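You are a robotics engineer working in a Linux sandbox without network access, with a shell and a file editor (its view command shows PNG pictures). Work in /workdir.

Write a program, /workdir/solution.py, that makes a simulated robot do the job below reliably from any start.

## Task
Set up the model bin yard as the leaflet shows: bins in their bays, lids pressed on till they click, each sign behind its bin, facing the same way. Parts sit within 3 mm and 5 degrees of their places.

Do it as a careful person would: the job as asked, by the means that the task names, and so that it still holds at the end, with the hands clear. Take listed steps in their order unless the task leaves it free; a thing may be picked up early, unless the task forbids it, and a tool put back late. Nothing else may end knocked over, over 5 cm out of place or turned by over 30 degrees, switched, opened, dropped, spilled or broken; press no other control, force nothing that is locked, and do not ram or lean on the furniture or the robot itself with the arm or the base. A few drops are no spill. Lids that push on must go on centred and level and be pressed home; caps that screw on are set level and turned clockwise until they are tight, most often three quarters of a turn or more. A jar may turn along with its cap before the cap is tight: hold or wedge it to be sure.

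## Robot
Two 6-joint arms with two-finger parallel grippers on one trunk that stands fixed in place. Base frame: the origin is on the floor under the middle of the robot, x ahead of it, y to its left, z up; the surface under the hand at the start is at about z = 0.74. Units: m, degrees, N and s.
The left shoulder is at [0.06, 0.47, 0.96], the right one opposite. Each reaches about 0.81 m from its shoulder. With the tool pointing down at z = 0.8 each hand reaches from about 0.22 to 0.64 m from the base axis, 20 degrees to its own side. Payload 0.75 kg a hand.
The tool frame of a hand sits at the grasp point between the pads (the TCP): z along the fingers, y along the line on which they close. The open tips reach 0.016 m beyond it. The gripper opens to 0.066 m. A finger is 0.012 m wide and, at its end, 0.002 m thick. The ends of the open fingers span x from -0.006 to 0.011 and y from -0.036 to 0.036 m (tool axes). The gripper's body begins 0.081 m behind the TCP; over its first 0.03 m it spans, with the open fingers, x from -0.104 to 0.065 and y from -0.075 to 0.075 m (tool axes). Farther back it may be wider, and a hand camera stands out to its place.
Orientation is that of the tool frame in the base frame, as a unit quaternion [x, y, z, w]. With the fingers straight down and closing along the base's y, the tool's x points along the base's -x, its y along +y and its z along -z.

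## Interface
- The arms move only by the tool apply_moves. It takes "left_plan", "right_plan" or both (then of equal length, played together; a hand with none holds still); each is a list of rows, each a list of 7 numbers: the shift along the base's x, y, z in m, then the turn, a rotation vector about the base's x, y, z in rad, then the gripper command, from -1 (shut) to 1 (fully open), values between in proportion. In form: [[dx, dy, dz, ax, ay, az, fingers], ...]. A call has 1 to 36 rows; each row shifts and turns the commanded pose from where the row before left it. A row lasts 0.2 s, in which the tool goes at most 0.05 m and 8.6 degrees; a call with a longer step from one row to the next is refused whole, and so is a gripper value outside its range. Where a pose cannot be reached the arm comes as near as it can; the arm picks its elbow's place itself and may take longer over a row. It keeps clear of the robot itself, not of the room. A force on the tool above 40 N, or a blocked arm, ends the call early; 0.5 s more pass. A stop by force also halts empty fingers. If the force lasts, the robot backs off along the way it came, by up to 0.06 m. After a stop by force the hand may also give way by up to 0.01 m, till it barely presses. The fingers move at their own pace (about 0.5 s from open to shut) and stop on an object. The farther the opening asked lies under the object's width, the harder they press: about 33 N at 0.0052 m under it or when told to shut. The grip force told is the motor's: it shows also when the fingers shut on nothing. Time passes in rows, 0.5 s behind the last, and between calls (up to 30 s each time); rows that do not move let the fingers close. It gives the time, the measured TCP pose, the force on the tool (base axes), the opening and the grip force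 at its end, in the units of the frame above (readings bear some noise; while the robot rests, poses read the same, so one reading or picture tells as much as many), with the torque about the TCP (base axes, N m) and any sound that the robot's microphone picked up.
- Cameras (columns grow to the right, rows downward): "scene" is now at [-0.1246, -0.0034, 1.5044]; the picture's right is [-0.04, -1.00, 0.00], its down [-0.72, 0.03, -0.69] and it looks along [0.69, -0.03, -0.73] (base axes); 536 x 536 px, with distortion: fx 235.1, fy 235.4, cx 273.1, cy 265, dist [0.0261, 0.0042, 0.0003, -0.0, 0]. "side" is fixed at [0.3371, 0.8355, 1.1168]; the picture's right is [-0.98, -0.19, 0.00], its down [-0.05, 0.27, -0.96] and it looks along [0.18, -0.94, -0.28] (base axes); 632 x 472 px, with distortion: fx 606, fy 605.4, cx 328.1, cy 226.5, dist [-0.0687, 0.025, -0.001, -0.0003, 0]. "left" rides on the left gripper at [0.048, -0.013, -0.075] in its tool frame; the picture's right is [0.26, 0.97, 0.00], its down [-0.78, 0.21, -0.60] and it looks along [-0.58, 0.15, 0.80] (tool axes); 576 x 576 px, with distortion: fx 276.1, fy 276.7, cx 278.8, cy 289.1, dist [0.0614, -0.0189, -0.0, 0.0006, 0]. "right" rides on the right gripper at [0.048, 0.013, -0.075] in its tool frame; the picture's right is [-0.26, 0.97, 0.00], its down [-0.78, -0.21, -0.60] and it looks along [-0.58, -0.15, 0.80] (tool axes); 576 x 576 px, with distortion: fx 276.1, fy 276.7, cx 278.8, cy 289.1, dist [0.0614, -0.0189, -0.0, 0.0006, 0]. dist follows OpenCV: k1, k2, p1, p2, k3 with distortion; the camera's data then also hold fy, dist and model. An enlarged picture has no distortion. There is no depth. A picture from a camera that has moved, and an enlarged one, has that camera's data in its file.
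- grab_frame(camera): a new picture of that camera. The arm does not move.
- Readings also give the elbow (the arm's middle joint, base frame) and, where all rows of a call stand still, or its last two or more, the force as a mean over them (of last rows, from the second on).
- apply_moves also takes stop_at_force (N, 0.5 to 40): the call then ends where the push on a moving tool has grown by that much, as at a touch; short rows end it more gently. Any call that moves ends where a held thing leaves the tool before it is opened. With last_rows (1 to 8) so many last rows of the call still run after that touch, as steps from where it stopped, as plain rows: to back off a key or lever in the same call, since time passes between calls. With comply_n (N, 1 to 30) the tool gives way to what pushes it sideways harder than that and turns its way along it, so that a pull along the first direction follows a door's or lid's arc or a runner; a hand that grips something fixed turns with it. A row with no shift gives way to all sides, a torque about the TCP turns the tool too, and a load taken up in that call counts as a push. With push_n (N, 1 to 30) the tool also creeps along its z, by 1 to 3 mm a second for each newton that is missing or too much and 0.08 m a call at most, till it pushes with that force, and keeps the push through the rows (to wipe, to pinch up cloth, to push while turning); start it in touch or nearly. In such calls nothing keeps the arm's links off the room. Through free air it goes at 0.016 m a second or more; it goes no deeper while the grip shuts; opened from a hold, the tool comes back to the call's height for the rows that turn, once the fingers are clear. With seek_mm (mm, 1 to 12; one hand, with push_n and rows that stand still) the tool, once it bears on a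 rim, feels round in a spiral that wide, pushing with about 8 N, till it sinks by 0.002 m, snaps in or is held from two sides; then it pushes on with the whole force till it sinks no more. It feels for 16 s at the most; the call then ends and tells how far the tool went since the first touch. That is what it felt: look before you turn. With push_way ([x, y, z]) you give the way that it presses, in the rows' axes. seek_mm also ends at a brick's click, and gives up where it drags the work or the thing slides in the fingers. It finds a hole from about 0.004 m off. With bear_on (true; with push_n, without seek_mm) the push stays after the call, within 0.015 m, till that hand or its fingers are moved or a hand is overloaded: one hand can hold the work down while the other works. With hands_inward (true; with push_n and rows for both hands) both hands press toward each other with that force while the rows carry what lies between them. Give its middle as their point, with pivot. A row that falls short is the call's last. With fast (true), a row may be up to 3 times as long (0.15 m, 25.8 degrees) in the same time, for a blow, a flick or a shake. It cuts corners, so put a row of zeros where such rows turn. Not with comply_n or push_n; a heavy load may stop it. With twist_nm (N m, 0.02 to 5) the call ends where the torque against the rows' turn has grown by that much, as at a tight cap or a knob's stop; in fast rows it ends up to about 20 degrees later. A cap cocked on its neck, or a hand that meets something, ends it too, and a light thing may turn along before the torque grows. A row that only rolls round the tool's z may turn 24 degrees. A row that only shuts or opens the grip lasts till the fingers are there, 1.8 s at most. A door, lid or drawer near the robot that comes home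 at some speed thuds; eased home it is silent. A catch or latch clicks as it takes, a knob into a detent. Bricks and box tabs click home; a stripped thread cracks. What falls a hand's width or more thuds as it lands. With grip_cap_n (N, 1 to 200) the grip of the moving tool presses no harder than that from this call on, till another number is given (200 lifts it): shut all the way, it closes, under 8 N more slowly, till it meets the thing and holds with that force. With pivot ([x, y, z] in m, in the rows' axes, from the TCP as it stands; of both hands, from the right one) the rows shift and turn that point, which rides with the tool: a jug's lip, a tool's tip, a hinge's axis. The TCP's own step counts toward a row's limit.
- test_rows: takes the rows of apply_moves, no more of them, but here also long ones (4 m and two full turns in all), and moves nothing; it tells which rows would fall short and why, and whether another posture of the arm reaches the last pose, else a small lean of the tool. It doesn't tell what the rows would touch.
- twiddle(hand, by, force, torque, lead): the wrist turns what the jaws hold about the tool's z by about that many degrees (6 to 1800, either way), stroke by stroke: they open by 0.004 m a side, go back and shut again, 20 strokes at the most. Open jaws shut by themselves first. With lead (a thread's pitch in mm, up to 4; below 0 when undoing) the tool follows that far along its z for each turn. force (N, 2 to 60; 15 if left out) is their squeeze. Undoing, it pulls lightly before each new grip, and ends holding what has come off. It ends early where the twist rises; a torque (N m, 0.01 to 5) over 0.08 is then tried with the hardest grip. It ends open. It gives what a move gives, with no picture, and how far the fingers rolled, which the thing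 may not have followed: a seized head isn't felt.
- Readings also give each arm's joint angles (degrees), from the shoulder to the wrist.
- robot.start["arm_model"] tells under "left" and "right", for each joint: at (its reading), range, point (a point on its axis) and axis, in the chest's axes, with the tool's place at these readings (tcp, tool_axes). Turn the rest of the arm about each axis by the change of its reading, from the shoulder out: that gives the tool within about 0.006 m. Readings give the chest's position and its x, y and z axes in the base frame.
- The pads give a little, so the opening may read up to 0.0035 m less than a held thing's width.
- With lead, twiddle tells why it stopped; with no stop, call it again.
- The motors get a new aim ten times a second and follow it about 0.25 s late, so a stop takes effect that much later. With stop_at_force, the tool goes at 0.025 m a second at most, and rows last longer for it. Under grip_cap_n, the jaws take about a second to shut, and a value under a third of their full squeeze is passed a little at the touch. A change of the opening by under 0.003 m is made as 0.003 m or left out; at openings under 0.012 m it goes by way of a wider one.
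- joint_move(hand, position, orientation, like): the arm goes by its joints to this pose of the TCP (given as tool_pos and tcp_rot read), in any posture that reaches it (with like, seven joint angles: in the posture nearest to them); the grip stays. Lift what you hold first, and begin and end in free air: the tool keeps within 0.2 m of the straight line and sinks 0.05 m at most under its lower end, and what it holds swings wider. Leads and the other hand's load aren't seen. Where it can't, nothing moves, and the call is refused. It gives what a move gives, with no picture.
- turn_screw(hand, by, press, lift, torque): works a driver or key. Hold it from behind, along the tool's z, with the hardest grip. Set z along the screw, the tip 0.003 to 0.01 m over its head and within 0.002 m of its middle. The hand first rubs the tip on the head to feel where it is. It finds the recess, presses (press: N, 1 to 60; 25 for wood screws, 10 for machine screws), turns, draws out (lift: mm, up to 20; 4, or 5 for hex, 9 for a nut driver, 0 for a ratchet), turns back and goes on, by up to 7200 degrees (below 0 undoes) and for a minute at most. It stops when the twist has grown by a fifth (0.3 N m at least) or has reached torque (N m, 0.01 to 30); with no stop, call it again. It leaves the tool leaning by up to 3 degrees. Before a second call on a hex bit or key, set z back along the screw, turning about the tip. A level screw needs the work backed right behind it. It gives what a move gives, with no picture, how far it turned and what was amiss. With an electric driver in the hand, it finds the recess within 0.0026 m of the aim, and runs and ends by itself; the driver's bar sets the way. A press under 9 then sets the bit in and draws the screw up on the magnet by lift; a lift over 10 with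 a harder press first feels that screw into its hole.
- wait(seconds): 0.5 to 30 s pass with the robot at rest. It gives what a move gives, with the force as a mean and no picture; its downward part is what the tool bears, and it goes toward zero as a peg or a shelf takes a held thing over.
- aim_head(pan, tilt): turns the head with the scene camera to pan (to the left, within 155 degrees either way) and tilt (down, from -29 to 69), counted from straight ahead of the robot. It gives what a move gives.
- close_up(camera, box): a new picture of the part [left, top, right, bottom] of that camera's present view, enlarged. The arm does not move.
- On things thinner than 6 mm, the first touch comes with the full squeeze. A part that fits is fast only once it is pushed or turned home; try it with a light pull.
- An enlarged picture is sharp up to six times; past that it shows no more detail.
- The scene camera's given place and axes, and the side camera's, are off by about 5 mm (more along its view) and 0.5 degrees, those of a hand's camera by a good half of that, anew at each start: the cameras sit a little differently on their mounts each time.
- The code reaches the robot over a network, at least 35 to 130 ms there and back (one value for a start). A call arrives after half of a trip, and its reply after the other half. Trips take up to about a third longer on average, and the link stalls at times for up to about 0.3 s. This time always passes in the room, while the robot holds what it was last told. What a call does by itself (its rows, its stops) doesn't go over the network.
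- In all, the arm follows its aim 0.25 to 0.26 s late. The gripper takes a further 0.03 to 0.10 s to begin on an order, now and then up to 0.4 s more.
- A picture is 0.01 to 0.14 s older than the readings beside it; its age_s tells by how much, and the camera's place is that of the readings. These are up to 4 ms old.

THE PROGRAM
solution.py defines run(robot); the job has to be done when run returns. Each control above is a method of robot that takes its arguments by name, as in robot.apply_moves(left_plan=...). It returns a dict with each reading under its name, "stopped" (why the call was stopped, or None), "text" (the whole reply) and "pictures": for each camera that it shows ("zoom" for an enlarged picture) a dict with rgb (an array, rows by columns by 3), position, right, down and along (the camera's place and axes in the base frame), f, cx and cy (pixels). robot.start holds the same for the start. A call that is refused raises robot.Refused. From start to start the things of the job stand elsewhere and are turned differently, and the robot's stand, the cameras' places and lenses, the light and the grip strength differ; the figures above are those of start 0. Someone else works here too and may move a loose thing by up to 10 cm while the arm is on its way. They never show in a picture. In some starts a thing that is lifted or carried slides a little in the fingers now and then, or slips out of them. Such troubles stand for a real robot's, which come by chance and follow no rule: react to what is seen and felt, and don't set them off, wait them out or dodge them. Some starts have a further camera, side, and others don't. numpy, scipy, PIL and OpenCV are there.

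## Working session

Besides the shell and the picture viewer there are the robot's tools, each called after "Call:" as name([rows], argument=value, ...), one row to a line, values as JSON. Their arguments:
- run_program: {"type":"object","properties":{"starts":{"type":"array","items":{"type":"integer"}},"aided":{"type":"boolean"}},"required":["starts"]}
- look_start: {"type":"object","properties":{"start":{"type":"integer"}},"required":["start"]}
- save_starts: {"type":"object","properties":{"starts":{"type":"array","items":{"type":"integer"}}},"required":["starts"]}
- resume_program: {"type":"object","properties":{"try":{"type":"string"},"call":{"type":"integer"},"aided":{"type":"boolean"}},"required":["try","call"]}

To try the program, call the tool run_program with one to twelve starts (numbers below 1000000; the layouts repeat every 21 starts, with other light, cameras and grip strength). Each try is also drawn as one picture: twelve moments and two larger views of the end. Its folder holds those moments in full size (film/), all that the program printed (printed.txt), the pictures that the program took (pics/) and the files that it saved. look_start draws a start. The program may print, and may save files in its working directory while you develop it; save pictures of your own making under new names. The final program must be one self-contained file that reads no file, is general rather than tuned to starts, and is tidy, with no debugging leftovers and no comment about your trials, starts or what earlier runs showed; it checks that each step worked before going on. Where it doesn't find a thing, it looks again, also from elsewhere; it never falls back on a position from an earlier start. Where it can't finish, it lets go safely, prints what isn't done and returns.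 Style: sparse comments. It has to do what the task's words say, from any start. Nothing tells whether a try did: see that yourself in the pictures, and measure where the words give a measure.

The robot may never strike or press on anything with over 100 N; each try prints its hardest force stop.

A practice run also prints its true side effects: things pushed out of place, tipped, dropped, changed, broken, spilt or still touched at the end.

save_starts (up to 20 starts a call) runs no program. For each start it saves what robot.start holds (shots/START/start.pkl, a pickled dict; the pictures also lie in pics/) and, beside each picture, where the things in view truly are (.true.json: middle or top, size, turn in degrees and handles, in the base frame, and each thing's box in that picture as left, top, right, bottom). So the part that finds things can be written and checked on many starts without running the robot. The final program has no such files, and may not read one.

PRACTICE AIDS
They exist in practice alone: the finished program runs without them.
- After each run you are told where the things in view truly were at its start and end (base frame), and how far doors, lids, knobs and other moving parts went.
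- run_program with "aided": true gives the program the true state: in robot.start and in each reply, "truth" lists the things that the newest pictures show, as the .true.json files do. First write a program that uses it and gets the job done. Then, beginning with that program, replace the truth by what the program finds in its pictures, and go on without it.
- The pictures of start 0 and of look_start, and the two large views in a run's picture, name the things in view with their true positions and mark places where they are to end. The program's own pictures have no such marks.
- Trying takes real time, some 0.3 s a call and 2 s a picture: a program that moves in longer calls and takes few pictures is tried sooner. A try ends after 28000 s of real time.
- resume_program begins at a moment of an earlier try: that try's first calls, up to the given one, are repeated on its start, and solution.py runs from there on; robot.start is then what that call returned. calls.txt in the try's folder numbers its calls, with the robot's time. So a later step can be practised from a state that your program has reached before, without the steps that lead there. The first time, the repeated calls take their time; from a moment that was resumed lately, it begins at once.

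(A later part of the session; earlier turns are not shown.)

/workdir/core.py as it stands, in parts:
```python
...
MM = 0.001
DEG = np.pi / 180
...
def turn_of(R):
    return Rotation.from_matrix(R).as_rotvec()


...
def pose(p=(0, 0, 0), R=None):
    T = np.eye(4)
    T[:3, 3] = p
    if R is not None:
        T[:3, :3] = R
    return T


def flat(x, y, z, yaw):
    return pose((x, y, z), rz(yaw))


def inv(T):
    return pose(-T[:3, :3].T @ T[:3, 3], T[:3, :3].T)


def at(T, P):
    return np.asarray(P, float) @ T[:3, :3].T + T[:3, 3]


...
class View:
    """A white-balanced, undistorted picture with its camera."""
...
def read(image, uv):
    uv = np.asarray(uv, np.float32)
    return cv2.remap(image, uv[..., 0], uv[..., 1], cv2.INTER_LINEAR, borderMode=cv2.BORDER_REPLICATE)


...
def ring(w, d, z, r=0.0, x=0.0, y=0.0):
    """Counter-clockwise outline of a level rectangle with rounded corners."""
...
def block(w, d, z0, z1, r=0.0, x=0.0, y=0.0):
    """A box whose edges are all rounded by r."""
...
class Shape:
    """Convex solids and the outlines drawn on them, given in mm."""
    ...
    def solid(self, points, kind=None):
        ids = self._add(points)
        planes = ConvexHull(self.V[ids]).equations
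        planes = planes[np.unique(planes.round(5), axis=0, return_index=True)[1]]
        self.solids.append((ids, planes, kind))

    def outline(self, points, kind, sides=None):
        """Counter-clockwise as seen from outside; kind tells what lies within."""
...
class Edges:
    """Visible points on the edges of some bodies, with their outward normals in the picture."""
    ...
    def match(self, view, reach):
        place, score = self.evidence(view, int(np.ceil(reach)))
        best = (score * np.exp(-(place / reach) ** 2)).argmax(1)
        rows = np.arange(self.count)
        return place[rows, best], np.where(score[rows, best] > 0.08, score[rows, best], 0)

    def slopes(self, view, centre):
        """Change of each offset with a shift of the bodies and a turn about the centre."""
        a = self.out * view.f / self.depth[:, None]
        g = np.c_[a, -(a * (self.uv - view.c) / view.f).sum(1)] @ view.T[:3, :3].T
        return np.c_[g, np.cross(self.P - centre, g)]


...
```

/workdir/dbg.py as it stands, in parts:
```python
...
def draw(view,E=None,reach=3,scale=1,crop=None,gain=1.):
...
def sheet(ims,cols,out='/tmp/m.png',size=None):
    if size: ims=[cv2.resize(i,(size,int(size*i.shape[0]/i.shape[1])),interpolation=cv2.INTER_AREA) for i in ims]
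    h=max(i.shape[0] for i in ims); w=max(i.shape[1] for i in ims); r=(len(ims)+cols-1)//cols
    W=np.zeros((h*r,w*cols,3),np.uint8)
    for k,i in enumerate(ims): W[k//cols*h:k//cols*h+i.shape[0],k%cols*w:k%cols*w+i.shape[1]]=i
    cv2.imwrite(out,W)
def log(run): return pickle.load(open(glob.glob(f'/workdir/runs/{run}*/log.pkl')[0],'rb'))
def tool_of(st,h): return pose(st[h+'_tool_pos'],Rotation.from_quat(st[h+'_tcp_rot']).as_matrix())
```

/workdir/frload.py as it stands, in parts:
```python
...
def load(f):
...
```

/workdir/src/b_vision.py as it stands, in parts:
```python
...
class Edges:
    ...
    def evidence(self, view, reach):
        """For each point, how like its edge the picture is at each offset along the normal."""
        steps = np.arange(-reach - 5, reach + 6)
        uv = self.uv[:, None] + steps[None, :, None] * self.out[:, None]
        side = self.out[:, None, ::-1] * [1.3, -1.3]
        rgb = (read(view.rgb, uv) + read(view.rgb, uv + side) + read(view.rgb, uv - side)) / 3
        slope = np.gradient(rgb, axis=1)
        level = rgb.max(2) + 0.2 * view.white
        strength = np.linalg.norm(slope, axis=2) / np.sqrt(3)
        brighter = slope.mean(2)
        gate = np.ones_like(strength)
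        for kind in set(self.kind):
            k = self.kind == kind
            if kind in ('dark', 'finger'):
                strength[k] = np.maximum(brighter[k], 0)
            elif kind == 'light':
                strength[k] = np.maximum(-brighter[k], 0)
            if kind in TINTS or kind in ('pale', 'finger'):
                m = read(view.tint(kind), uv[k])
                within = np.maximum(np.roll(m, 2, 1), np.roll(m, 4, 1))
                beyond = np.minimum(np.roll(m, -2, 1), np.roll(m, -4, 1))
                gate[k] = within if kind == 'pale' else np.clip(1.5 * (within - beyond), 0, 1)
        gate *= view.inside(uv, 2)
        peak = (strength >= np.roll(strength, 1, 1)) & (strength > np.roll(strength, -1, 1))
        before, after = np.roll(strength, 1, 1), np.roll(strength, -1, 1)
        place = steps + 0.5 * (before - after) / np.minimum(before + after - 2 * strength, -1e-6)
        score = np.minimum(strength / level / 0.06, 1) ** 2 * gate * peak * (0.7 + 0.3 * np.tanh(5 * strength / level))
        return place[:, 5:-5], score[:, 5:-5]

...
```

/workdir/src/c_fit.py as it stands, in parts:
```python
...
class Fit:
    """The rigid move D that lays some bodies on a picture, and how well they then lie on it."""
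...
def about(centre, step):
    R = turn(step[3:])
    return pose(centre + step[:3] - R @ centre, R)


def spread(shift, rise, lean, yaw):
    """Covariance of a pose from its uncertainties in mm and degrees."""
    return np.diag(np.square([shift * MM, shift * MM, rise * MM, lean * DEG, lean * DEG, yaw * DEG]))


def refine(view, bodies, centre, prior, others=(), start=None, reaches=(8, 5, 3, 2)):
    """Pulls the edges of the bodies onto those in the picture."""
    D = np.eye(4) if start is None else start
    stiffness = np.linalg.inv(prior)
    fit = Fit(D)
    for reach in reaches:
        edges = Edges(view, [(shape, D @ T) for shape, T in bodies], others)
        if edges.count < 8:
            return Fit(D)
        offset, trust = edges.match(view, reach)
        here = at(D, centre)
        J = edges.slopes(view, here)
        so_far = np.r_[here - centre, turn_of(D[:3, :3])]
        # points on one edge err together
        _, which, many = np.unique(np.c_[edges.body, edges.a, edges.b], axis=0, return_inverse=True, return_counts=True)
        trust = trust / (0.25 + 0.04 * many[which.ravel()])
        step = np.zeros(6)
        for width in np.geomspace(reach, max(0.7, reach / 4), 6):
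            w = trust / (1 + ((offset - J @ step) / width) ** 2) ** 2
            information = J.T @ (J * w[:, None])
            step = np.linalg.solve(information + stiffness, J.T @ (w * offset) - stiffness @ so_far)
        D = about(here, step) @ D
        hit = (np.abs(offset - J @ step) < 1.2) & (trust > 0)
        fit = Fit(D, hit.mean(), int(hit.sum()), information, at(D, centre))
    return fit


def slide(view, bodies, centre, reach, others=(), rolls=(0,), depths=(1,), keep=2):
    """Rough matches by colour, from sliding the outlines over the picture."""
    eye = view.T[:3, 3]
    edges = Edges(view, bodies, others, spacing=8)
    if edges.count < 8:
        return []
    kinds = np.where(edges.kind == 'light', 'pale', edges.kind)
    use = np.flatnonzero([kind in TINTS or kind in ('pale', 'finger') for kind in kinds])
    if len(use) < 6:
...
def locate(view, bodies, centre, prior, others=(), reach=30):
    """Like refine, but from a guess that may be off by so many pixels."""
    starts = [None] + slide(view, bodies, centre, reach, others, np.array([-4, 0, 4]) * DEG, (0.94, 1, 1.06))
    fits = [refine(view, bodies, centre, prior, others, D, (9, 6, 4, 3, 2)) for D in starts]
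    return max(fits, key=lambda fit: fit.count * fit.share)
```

View /tmp/m.png

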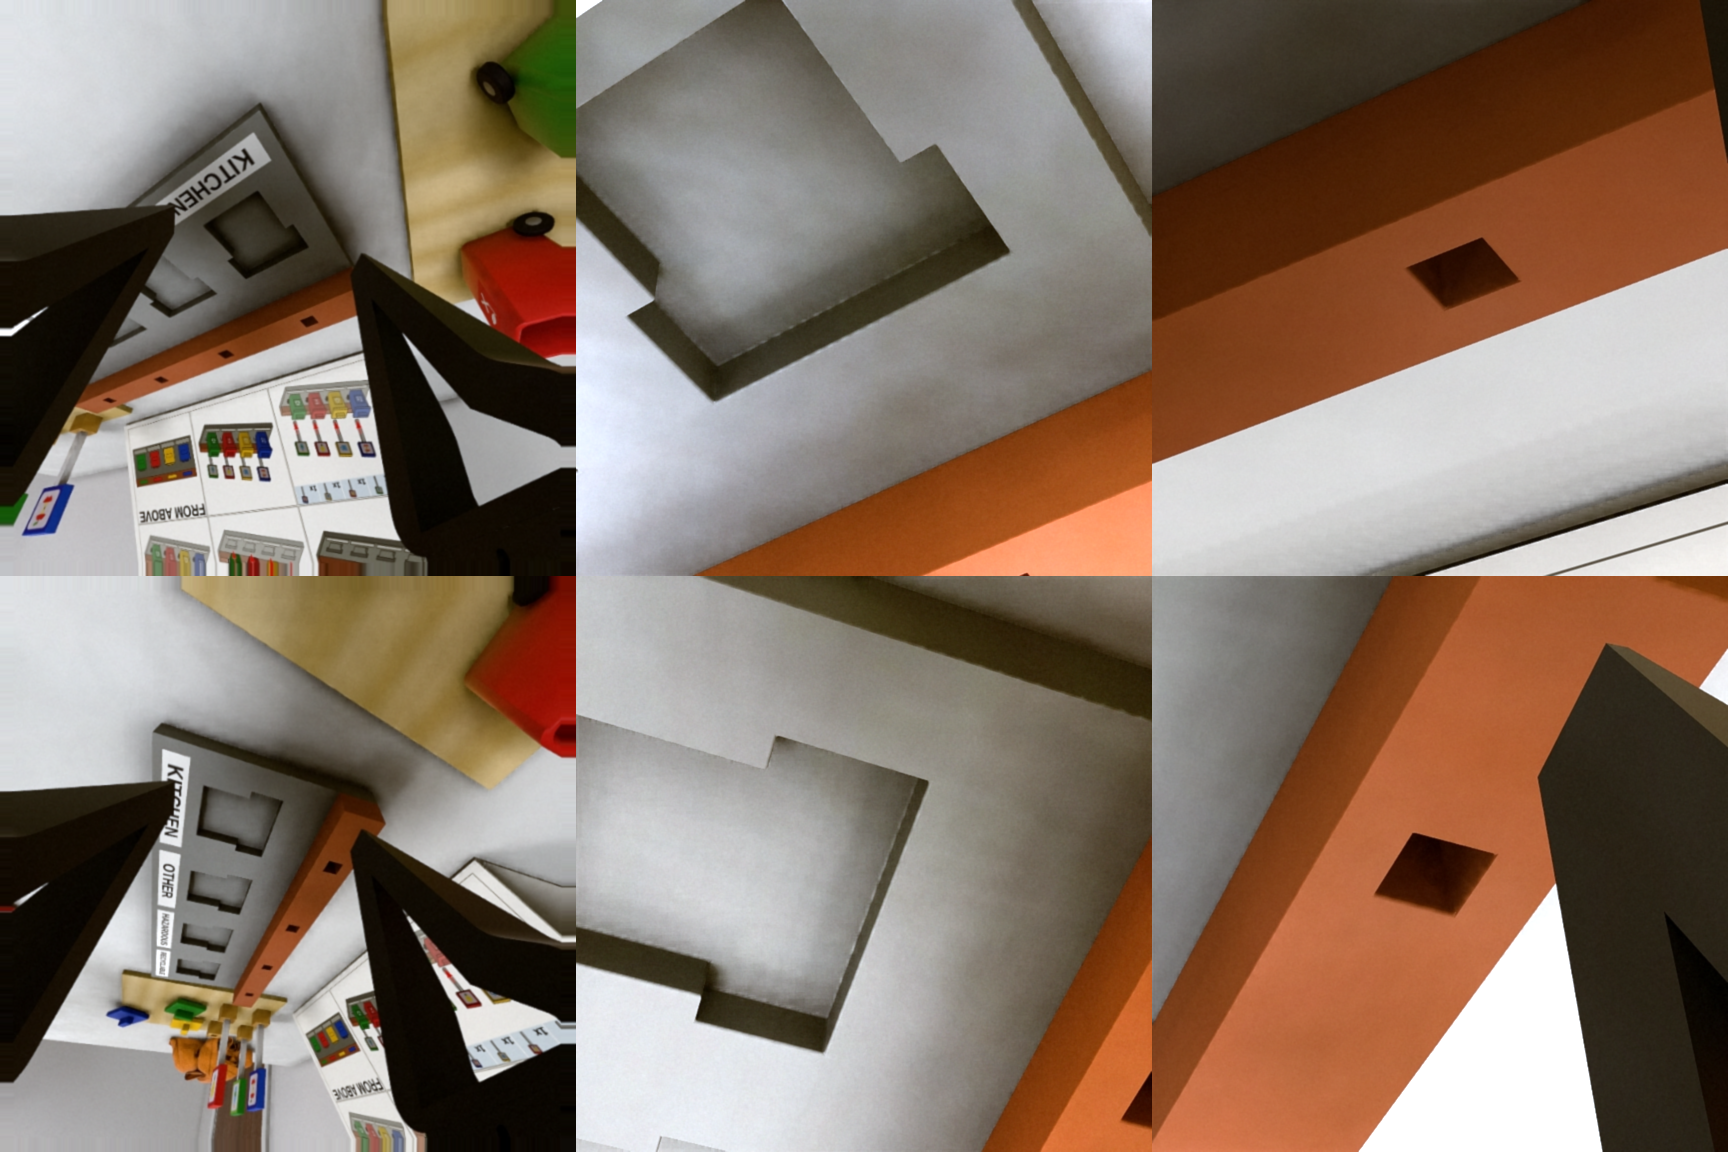

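View /tmp/m2.png

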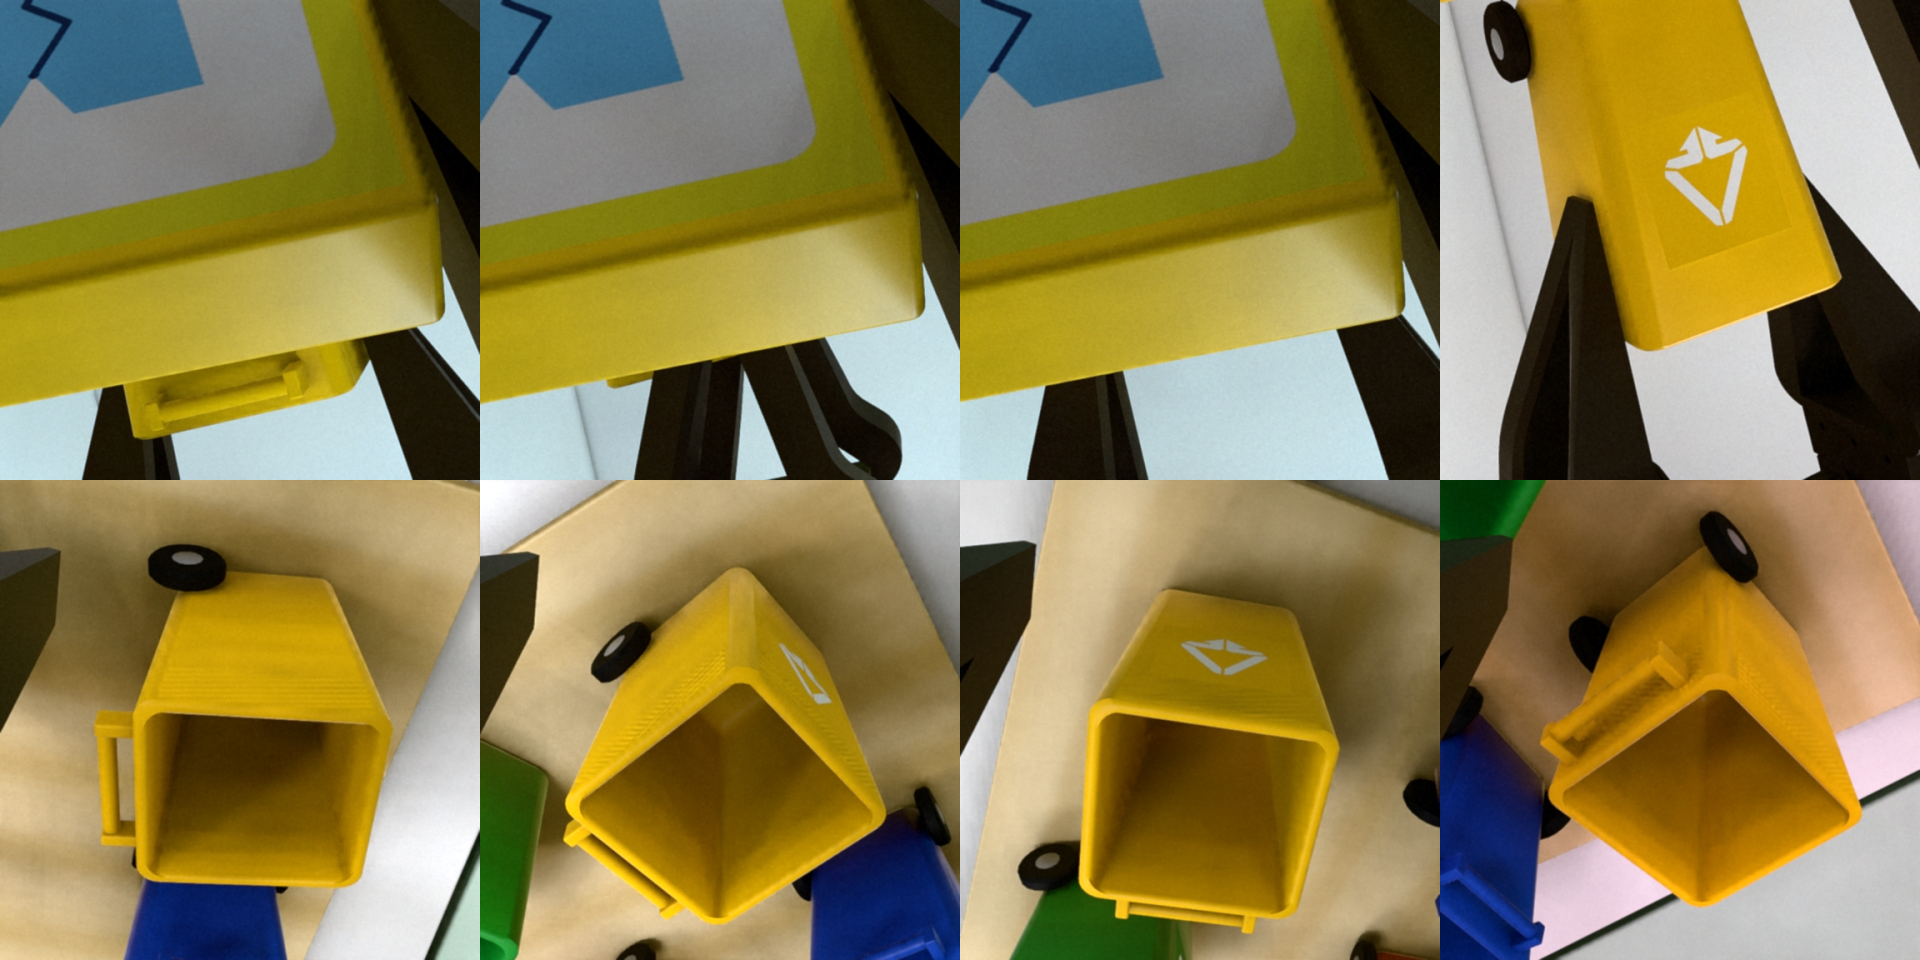

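```bash
cd /workdir && python3 - <<'E'
import re
s=open('src/c_fit.py').read()
a=s.index('def refine('); b=s.index('def slide(')
s=s[:a]+'''def refine(views, bodies, centre, prior, others=(), start=None, reaches=(8, 5, 3, 2)):
    """Pulls the edges of the bodies onto those in pictures taken from one place."""
    D = np.eye(4) if start is None else start
    stiffness = np.linalg.inv(prior)
    fit = Fit(D)
    for reach in reaches:
        here = at(D, centre)
        found = []
        for view in views:
            edges = Edges(view, [(shape, D @ T) for shape, T in bodies], others)
            if edges.count:
                offset, trust = edges.match(view, reach)
                _, which, many = np.unique(np.c_[edges.body, edges.a, edges.b], axis=0,
                                           return_inverse=True, return_counts=True)
                # points on one edge err together
                found.append(np.c_[offset, trust / (0.25 + 0.04 * many[which.ravel()]), edges.slopes(view, here)])
        if sum(map(len, found)) < 8:
            return Fit(D)
        found = np.vstack(found)
        offset, trust, J = found[:, 0], found[:, 1], found[:, 2:]
        so_far = np.r_[here - centre, turn_of(D[:3, :3])]
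        step = np.zeros(6)
        for width in np.geomspace(reach, max(0.7, reach / 4), 6):
            w = trust / (1 + ((offset - J @ step) / width) ** 2) ** 2
            information = J.T @ (J * w[:, None])
            step = np.linalg.solve(information + stiffness, J.T @ (w * offset) - stiffness @ so_far)
        D = about(here, step) @ D
        hit = (np.abs(offset - J @ step) < 1.2) & (trust > 0)
        fit = Fit(D, hit.mean(), int(hit.sum()), information, at(D, centre))
    return fit


'''+s[b:]
s=s.replace('fits = [refine(view,','fits = [refine([view],')
open('src/c_fit.py','w').write(s)
E
cat > cal.py <<'E'
from dbg import *
def calibrate(make,params,items,free,reach=(4,3,2,2),damp=.3):
    for r in reach:
        A=np.zeros((len(free),)*2); b=np.zeros(len(free)); res=[]
        for it in items:
            bodies=make(params,it); pr=it.get('prior',spread(20,20,5,5))
            f=refine(it['views'],bodies,it['centre'],pr,it.get('others',()),it['D'],(r,r)); it['D']=f.D; it['fit']=f
            bs=[(s,f.D@T) for s,T in bodies]; it['E']=[]; rows=[]
            var=[]
            for n in free:
                p=dict(params); p[n]+=.01; b2=make(p,it); var.append([at(f.D@T,s.V) for s,T in b2])
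            for v in it['views']:
                E=Edges(v,bs,it.get('others',())); it['E'].append(E)
                if E.count<4: continue
                d,w=E.match(v,r); w=w/(1+(d/(r/3))**2)**2
                _, which, many = np.unique(np.c_[E.body, E.a, E.b], axis=0,return_inverse=True, return_counts=True); w=w/(.25+.04*many[which.ravel()])
                J=E.slopes(v,at(f.D,it['centre'])); G=np.zeros((E.count,len(free)))
                for k,W in enumerate(var):
                    P=np.array([W[i][a]*(1-t)+W[i][c]*t for i,a,c,t in zip(E.body,E.a,E.b,E.t)])
                    G[:,k]=((P-E.P)*J[:,:3]).sum(1)/.01
                rows.append(np.c_[d,w,J,G])
            if not rows: continue
            rows=np.vstack(rows); d,w,J,G=rows[:,0],rows[:,1],rows[:,2:8],rows[:,8:]
            H=J.T@(J*w[:,None])+np.linalg.inv(pr); X=J.T@(G*w[:,None])
            so=np.r_[at(f.D,it['centre'])-it['centre'],turn_of(f.D[:3,:3])]
            A+=G.T@(G*w[:,None])-X.T@np.linalg.solve(H,X); b+=G.T@(w*d)-X.T@np.linalg.solve(H,J.T@(w*d)-np.linalg.solve(pr,so))
            res.append(f.share)
        A+=np.eye(len(free))*damp
        s=np.linalg.solve(A,b)
        for n,x in zip(free,s): params[n]+=x
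    sd=np.sqrt(np.diag(np.linalg.inv(A)))
    print(', '.join(f'{n}={params[n]:.2f}({x:.2f})' for n,x in zip(free,sd))); print(np.round(res,2))
    return params
def pic(f):
    import json; from PIL import Image
    d=json.load(open(f+'.json')); d['rgb']=np.array(Image.open(f+'.png').convert('RGB')); return d
def find(l,name):
    for t in l['truth'] or []:
        if t['name']==name: return t
def fingers(T,w):
    out=[]
    for sg in(1,-1):
        s=Shape()
        s.solid(np.array([(8.6,0,16.6),(8.6,1.6,16.6),(-1.2,-.1,16.4),(-26.1,6.6,-55),(22,4,-55),(19.4,22.8,-35),(-10,22.8,-35)])*[1,sg,1],'finger')
        s.solid(block(54,66,-95,-27,12,x=5,y=sg*39))
        out.append((s,T@pose((0,sg*w/2,0))))
    return out
_mount={}
def mount(run,h):
    if (run,h) not in _mount:
        import json
        n=int(glob.glob(f'/workdir/runs/{run}*')[0].split('start')[-1])
        s=pickle.load(open(f'/workdir/shots/{n}/start.pkl','rb')); v=View(s['pictures'][h]); T=tool_of(s,h)
        f=refine([v],fingers(T,s[h+'_gripper_width']),v.T[:3,3],np.diag(np.square([3*MM]*3+[.3*DEG]*3)),(),None,(30,22,16,10,6,3,2))
        _mount[run,h]=inv(T)@f.D@T
    return _mount[run,h]
def item(run,L,ids,T,centre=None):
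    vs=[View(L[ids[0]]['pic'])]; vs+=[View(L[i]['pic'],vs[0].cast) for i in ids[1:]]
    l=L[ids[0]]; h=l['cam']; oth=[]
    if h in('left','right'): oth=fingers(tool_of(l['state'],h)@mount(run,h),l['state'][h+'_gripper_width'])
    return dict(views=vs,T=T,centre=T[:3,3] if centre is None else centre,D=np.eye(4),others=oth,l=l)
def show(items,cols=3,size=None,out='/tmp/m.png',gain=1.):
    sheet([draw(v,E,3,gain=gain) for it in items for v,E in zip(it['views'],it['E'])],cols,out,size)
def tpose(t,z): return flat(t['centre'][0],t['centre'][1],z,t['yaw']*DEG)
E
cat > t/calbase.py <<'E'
from cal import *
def base(p):
    s=Shape()
    s.solid(block(p['L'],144,0,p['h']),'dark')
    s.outline(ring(p['L'],144,p['h']),'any',(1,2,3))
    wall=block(p['L'],72-p['wy'],p['h'],p['H'],y=(72+p['wy'])/2)
    s.solid(wall,'brown'); s.outline(wall[4:],'any')
    for k in (-1.5,-.5,.5,1.5):
        x=k*p['pitch']
        a,b=p['n']/2,p['w']/2
        s.outline([(x+u,v,p['h']) for u,v in((a,p['y0']),(a,p['y1']),(b,p['y1']),(b,p['y2']),(-b,p['y2']),(-b,p['y1']),(-a,p['y1']),(-a,p['y0']))],'dark')
        s.outline(ring(p['lw'],p['ld'],p['h']+p['lz'],0,x,p['ly']),'light')
        s.outline(ring(p['hw'],p['hd'],p['H'],0,x,p['hy']),'dark')
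    return s
P=dict(L=336,h=16,H=40,wy=44,pitch=82,n=42.5,w=53.5,y0=-39.5,y1=-9,y2=12.8,lw=74.5,ld=16.5,ly=-57.75,lz=0,hw=10.6,hd=10.6,hy=58)
make=lambda p,it:[(base(p),it['T'])]
items=[]
for run,groups in (('008',[(30,31,32),(33,34,35)]),('006',[(42,),(43,),(21,),(4,)]),('005',[(0,),(1,),(2,),(3,)])):
    L=log(run)
    for g in groups:
        t=find(L[g[0]],'bin yard base')
        if t: items.append(item(run,L,g,tpose(t,.74)))
for it in items:
    f=locate(it['views'][0],make(P,it),it['centre'],spread(20,20,5,5),it['others'],30); it['D']=f.D
    it['D']=refine(it['views'],make(P,it),it['centre'],spread(20,20,5,5),it['others'],f.D,(10,6)).D
calibrate(make,P,items,['h','H','wy','pitch','n','w','y0','y1','y2','lw','ld','ly','lz','hw','hd','hy'],(8,6,4,3,2,2))
for it in items:
    c=it['views'][0].T[:3,3]; print(it['l']['cam'],((at(inv(it['D']),c)-c)/MM).round(1),(-turn_of(it['D'][:3,:3])/DEG).round(2))
show(items,4,480)
E
./py t/calbase.py
```

```text
h=16.96(0.17), H=38.96(0.18), wy=44.13(0.03), pitch=82.11(0.02), n=42.51(0.04), w=53.68(0.04), y0=-40.37(0.05), y1=-9.95(0.04), y2=11.81(0.04), lw=74.26(0.08), ld=16.12(0.05), ly=-58.09(0.04), lz=0.48(0.05), hw=10.70(0.05), hd=10.68(0.04), hy=58.12(0.03)
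[0.89 0.93 0.71 0.63 0.53 0.99 0.97 0.96 0.66 0.91]
left [ 6.9  4.4 -6.1] [ 3.36 -1.68 -4.02]
left [ 8.4 -1.1 -5. ] [ 3.25 -1.58 -3.76]
right [ 0.6 -2.2 -0.9] [ 0.79  1.34 -0.45]
right [ 0.1 -1.2 -1.2] [ 0.63  1.37 -0.5 ]
left [ 0.   2.6 -2.4] [ 3.39 -2.11 -4.55]
side [-8.6  1.  -0.9] [-0.17  0.04 -0.34]
left [ 1.  -3.6 -5.4] [ 2.42 -3.02  1.5 ]
left [ 0.8 -2.7 -5.2] [ 2.25 -2.95  1.01]
scene [-4.8 -3.7  3.2] [-0.29  0.13  0.06]
left [ 0.6 -2.6 -5.1] [ 2.25 -2.85  0.81]
```

View /tmp/m.png

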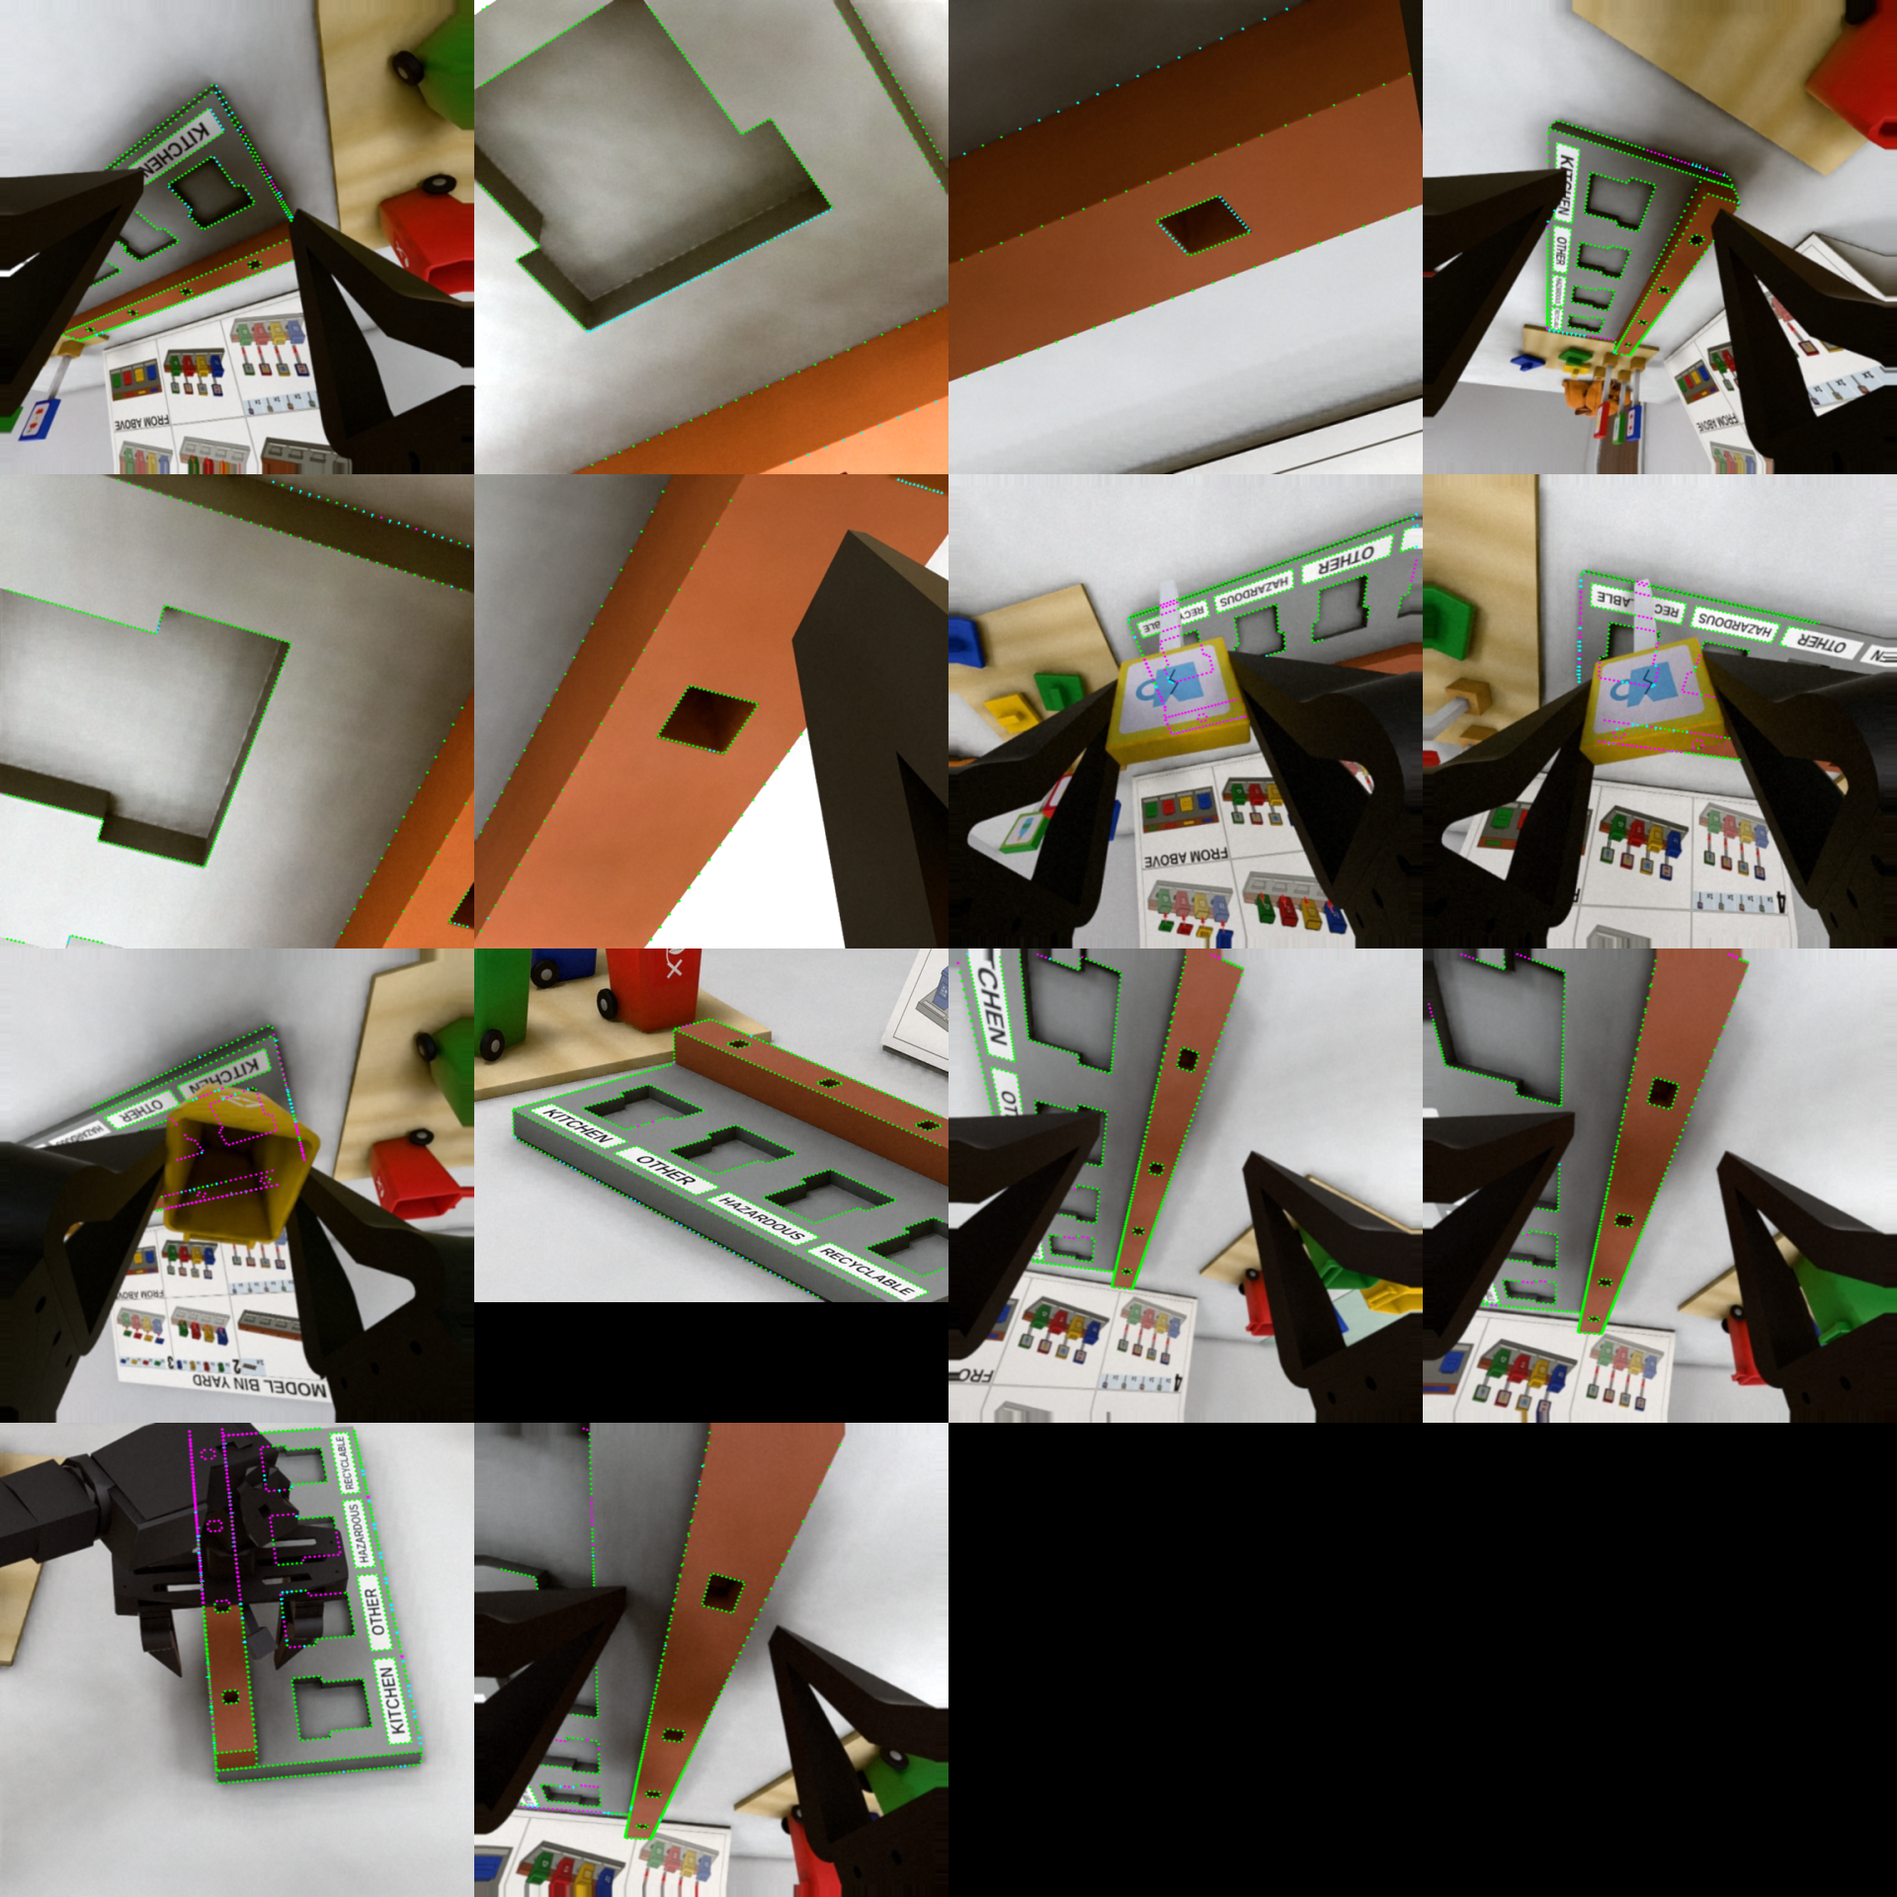

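```bash
cd /workdir && cat > t/calbin.py <<'E'
from cal import *
def binshape(p,c='yellow'):
    s=Shape()
    s.solid(np.vstack([ring(p['bw'],p['bd'],0,p['br']),ring(p['tw'],p['td'],p['H']-.5,p['tr']),ring(p['tw']-1,p['td']-1,p['H'],p['tr']-.5)]),c)
    s.outline(ring(p['iw'],p['id'],p['H'],p['ir']),'any')
    a=np.linspace(0,2*np.pi,14,endpoint=False)
    for sg in(1,-1):
        s.solid([(sg*x,p['wy']+p['wr']*np.cos(t),p['wz']+p['wr']*np.sin(t)) for x in(p['w0'],p['w1']) for t in a],'finger')
    s.solid(block(p['hw'],p['hd'],p['hz0'],p['hz1'],0,0,p['hy']),c)
    return s
P=dict(bw=40,bd=42,br=4,tw=48,td=50,tr=4,H=76,iw=43,id=45,ir=2,wy=19,wr=10,wz=10,w0=21,w1=26,hw=32,hd=4,hz0=66,hz1=70,hy=32)
make=lambda p,it:[(binshape(p),it['T'])]
items=[]
L=log('006')
for g in [(6,7),(8,9),(10,11),(12,13),(14,),(15,),(1,),(2,),(3,),(0,)]:
    t=find(L[g[0]],'yellow model bin')
    if t: items.append(item('006',L,g,tpose(t,.748)@pose((0,-.005,0)))); items[-1]['centre']=items[-1]['T'][:3,3]+[0,0,.04]
for it in items:
    f=locate(it['views'][0],make(P,it),it['centre'],spread(20,20,5,5),it['others'],30)
    it['D']=refine(it['views'],make(P,it),it['centre'],spread(20,20,5,5),it['others'],f.D,(14,10,8)).D
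items=[it for it in items if Edges(it['views'][0],[(s,it['D']@T) for s,T in make(P,it)]).count>30]
calibrate(make,P,items,[k for k in P if k!='H'],(12,10,8,6,4,3,2,2))
for it in items:
    c=it['views'][0].T[:3,3]; print(it['l']['cam'],((at(inv(it['D']),c)-c)/MM).round(1),(-turn_of(it['D'][:3,:3])/DEG).round(2))
show(items,4,480)
E
./py t/calbin.py
```

```text
bw=38.08(0.32), bd=42.73(0.49), br=4.79(0.54), tw=50.06(0.16), td=51.89(0.17), tr=4.58(0.10), iw=44.99(0.16), id=46.87(0.16), ir=2.78(0.11), wy=19.11(0.09), wr=9.81(0.05), wz=10.44(0.18), w0=21.39(0.08), w1=25.67(0.08), hw=33.46(0.15), hd=3.40(0.07), hz0=67.98(0.17), hz1=71.41(0.10), hy=32.04(0.11)
[0.76 0.79 0.76 0.77 0.81 0.69 0.58 0.35 0.62 0.59]
left [-3.   0.8  1.1] [ 3.22 -1.   -4.77]
left [-0.6  2.9  3.8] [ 2.61 -0.9  -4.69]
left [3.  0.7 6.3] [ 2.87 -0.38 -4.49]
left [-5.2 -3.3 -1.3] [ 3.71 -1.25 -4.93]
left [2.8 0.7 5.4] [ 2.89 -0.7  -4.63]
left [3.  1.3 4.7] [ 2.45 -0.82 -4.8 ]
side [ -0.9  -2.3 -11.4] [ 0.18 -0.08  0.06]
side [ -7.3   0.2 -10.3] [ 0.06 -0.25 -0.13]
side [ -0.2  -4.2 -11.6] [ 0.2  -0.1   0.12]
side [  0.4  -3.9 -10.5] [ 0.17 -0.05  0.13]
```

View /tmp/m.png

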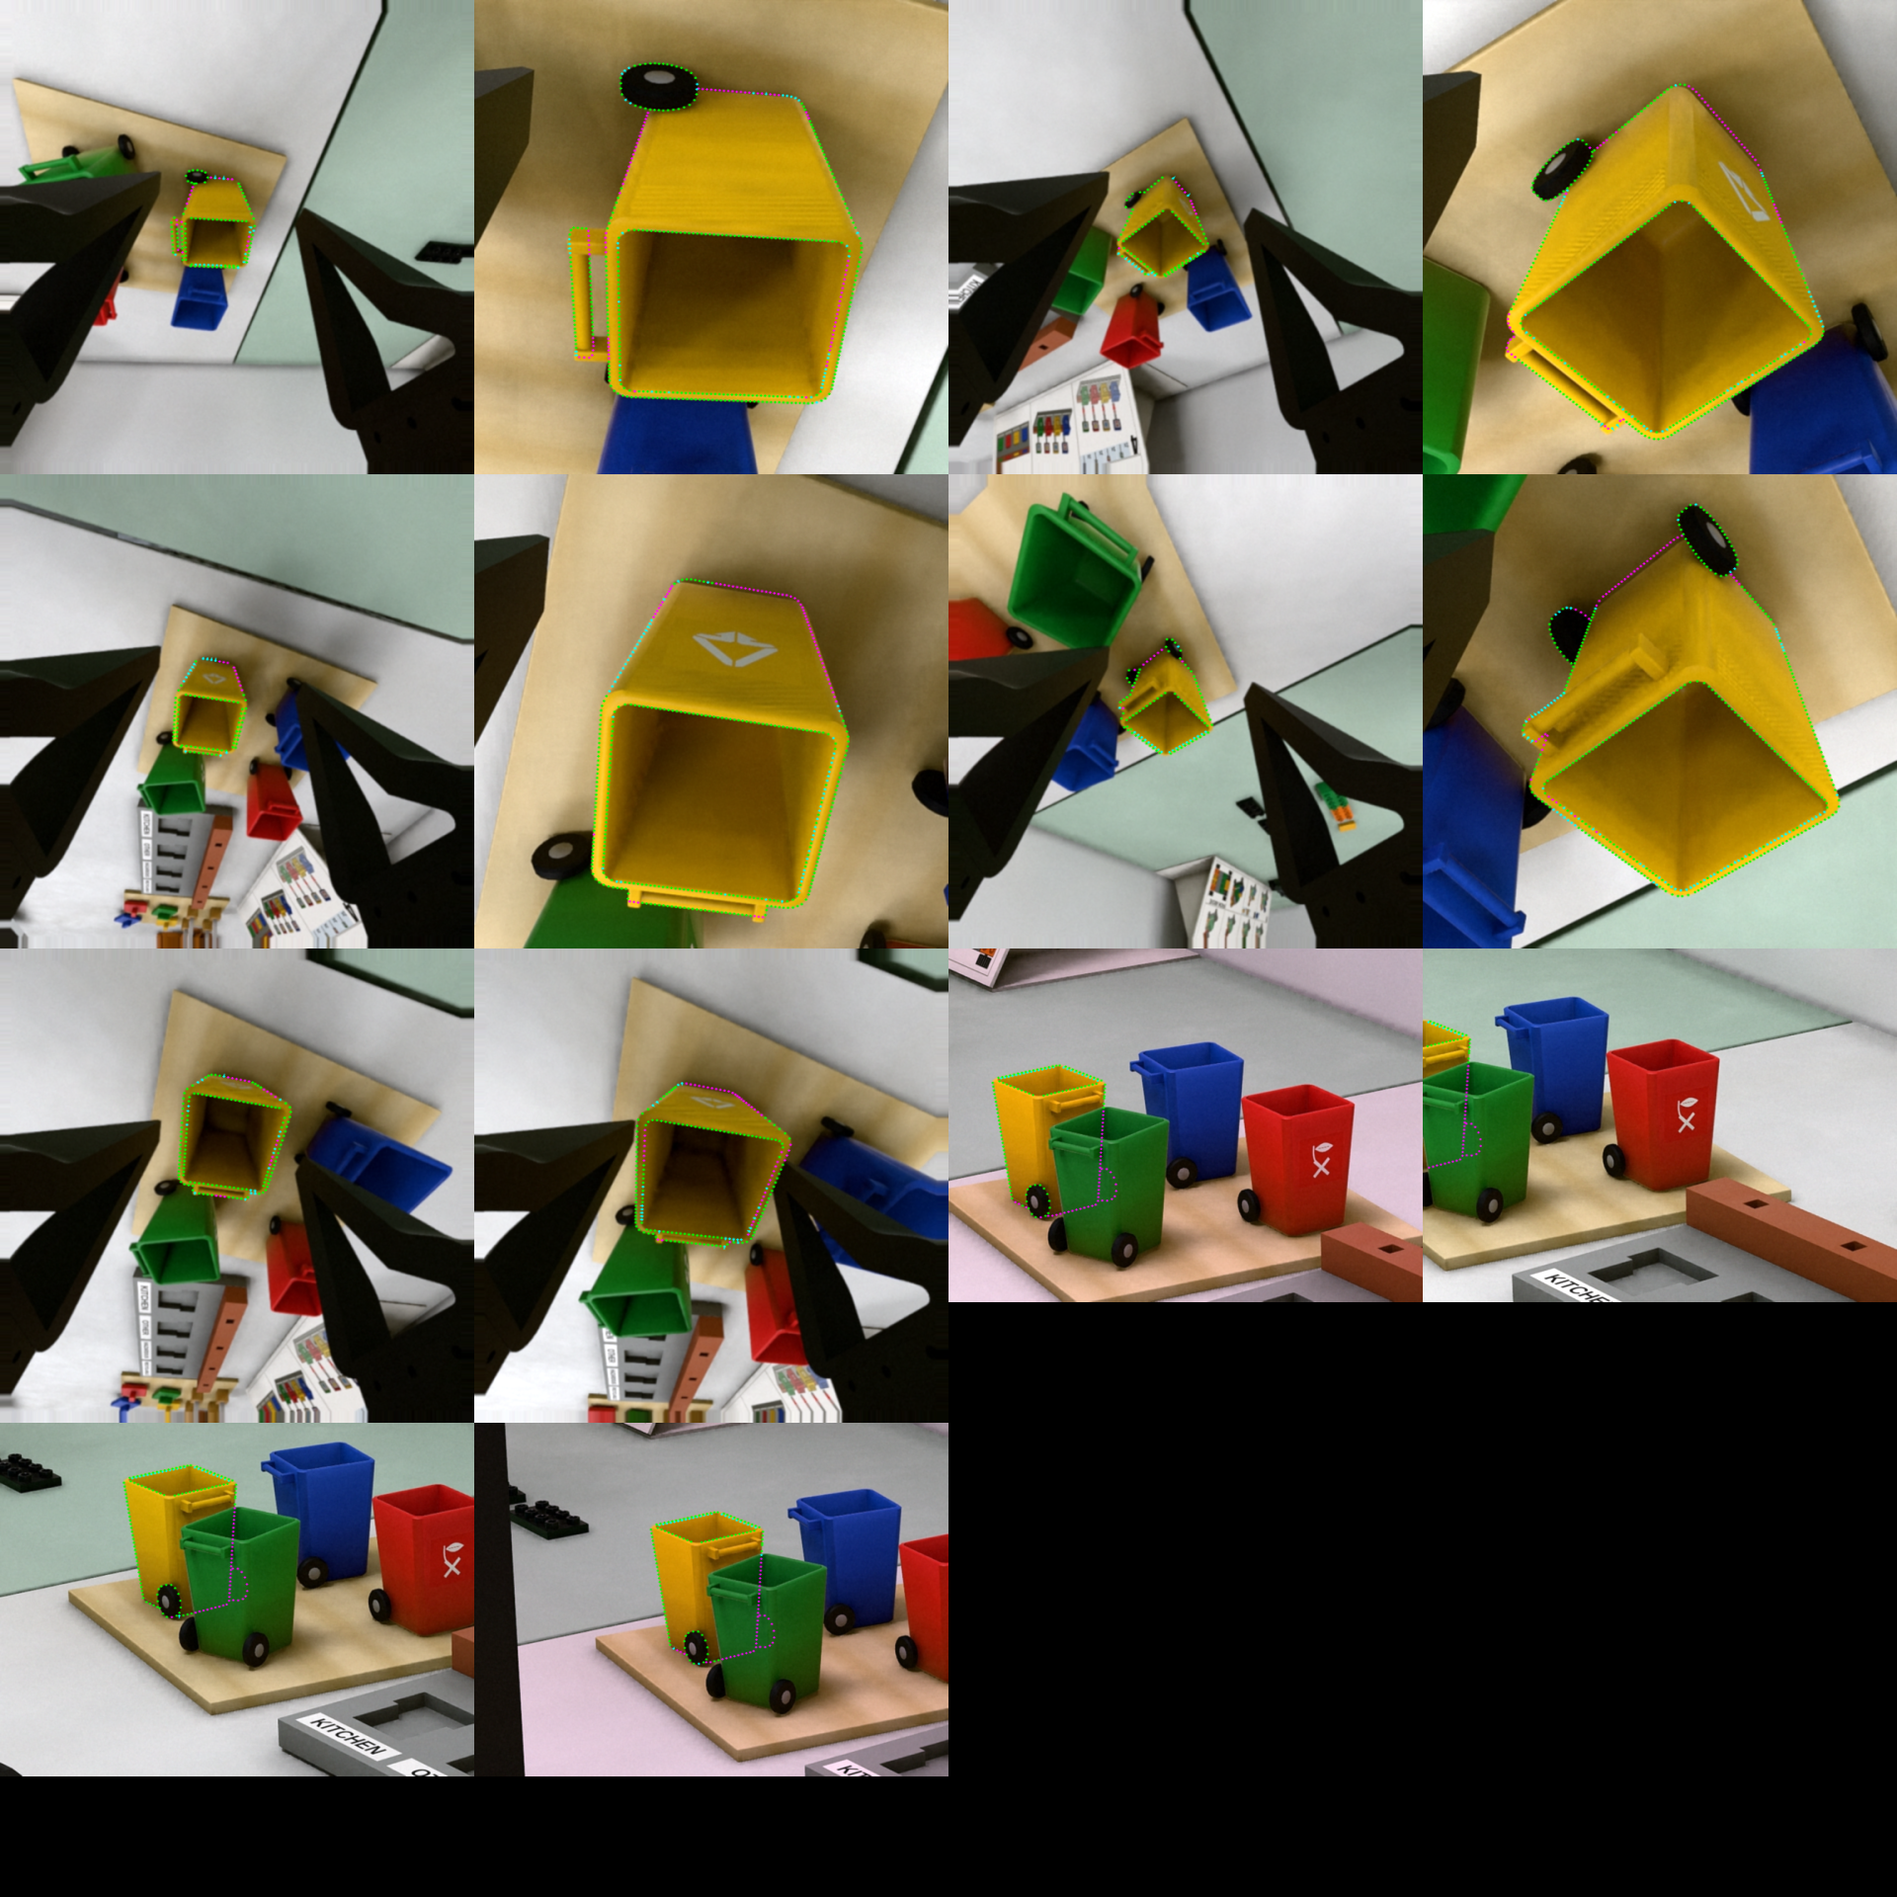

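```bash
cd /workdir && python3 - <<'E'
s=open('src/b_vision.py').read()
s=s.replace("within if kind == 'pale' else np.clip(1.5 * (within - beyond), 0, 1)","within if kind == 'pale' else np.clip(1.5 * (within - beyond), 0.25 * within, 1)")
open('src/b_vision.py','w').write(s)
E
cat > /tmp/l.py <<'E'
from dbg import *
L=log('008'); M=log('006')
def z(L,i,j): return draw(View(L[i]['pic'],View(L[j]['pic']).cast))
sheet([z(L,i,j) for i,j in ((14,13),(16,15),(18,17),(20,19),(22,21),(23,21),(25,24),(26,24))]+[z(M,i,j) for i,j in((23,22),(29,29),(34,33),(39,38))],4,'/tmp/m.png',440)
E
./py /tmp/l.py
```

```text
(no output)
```

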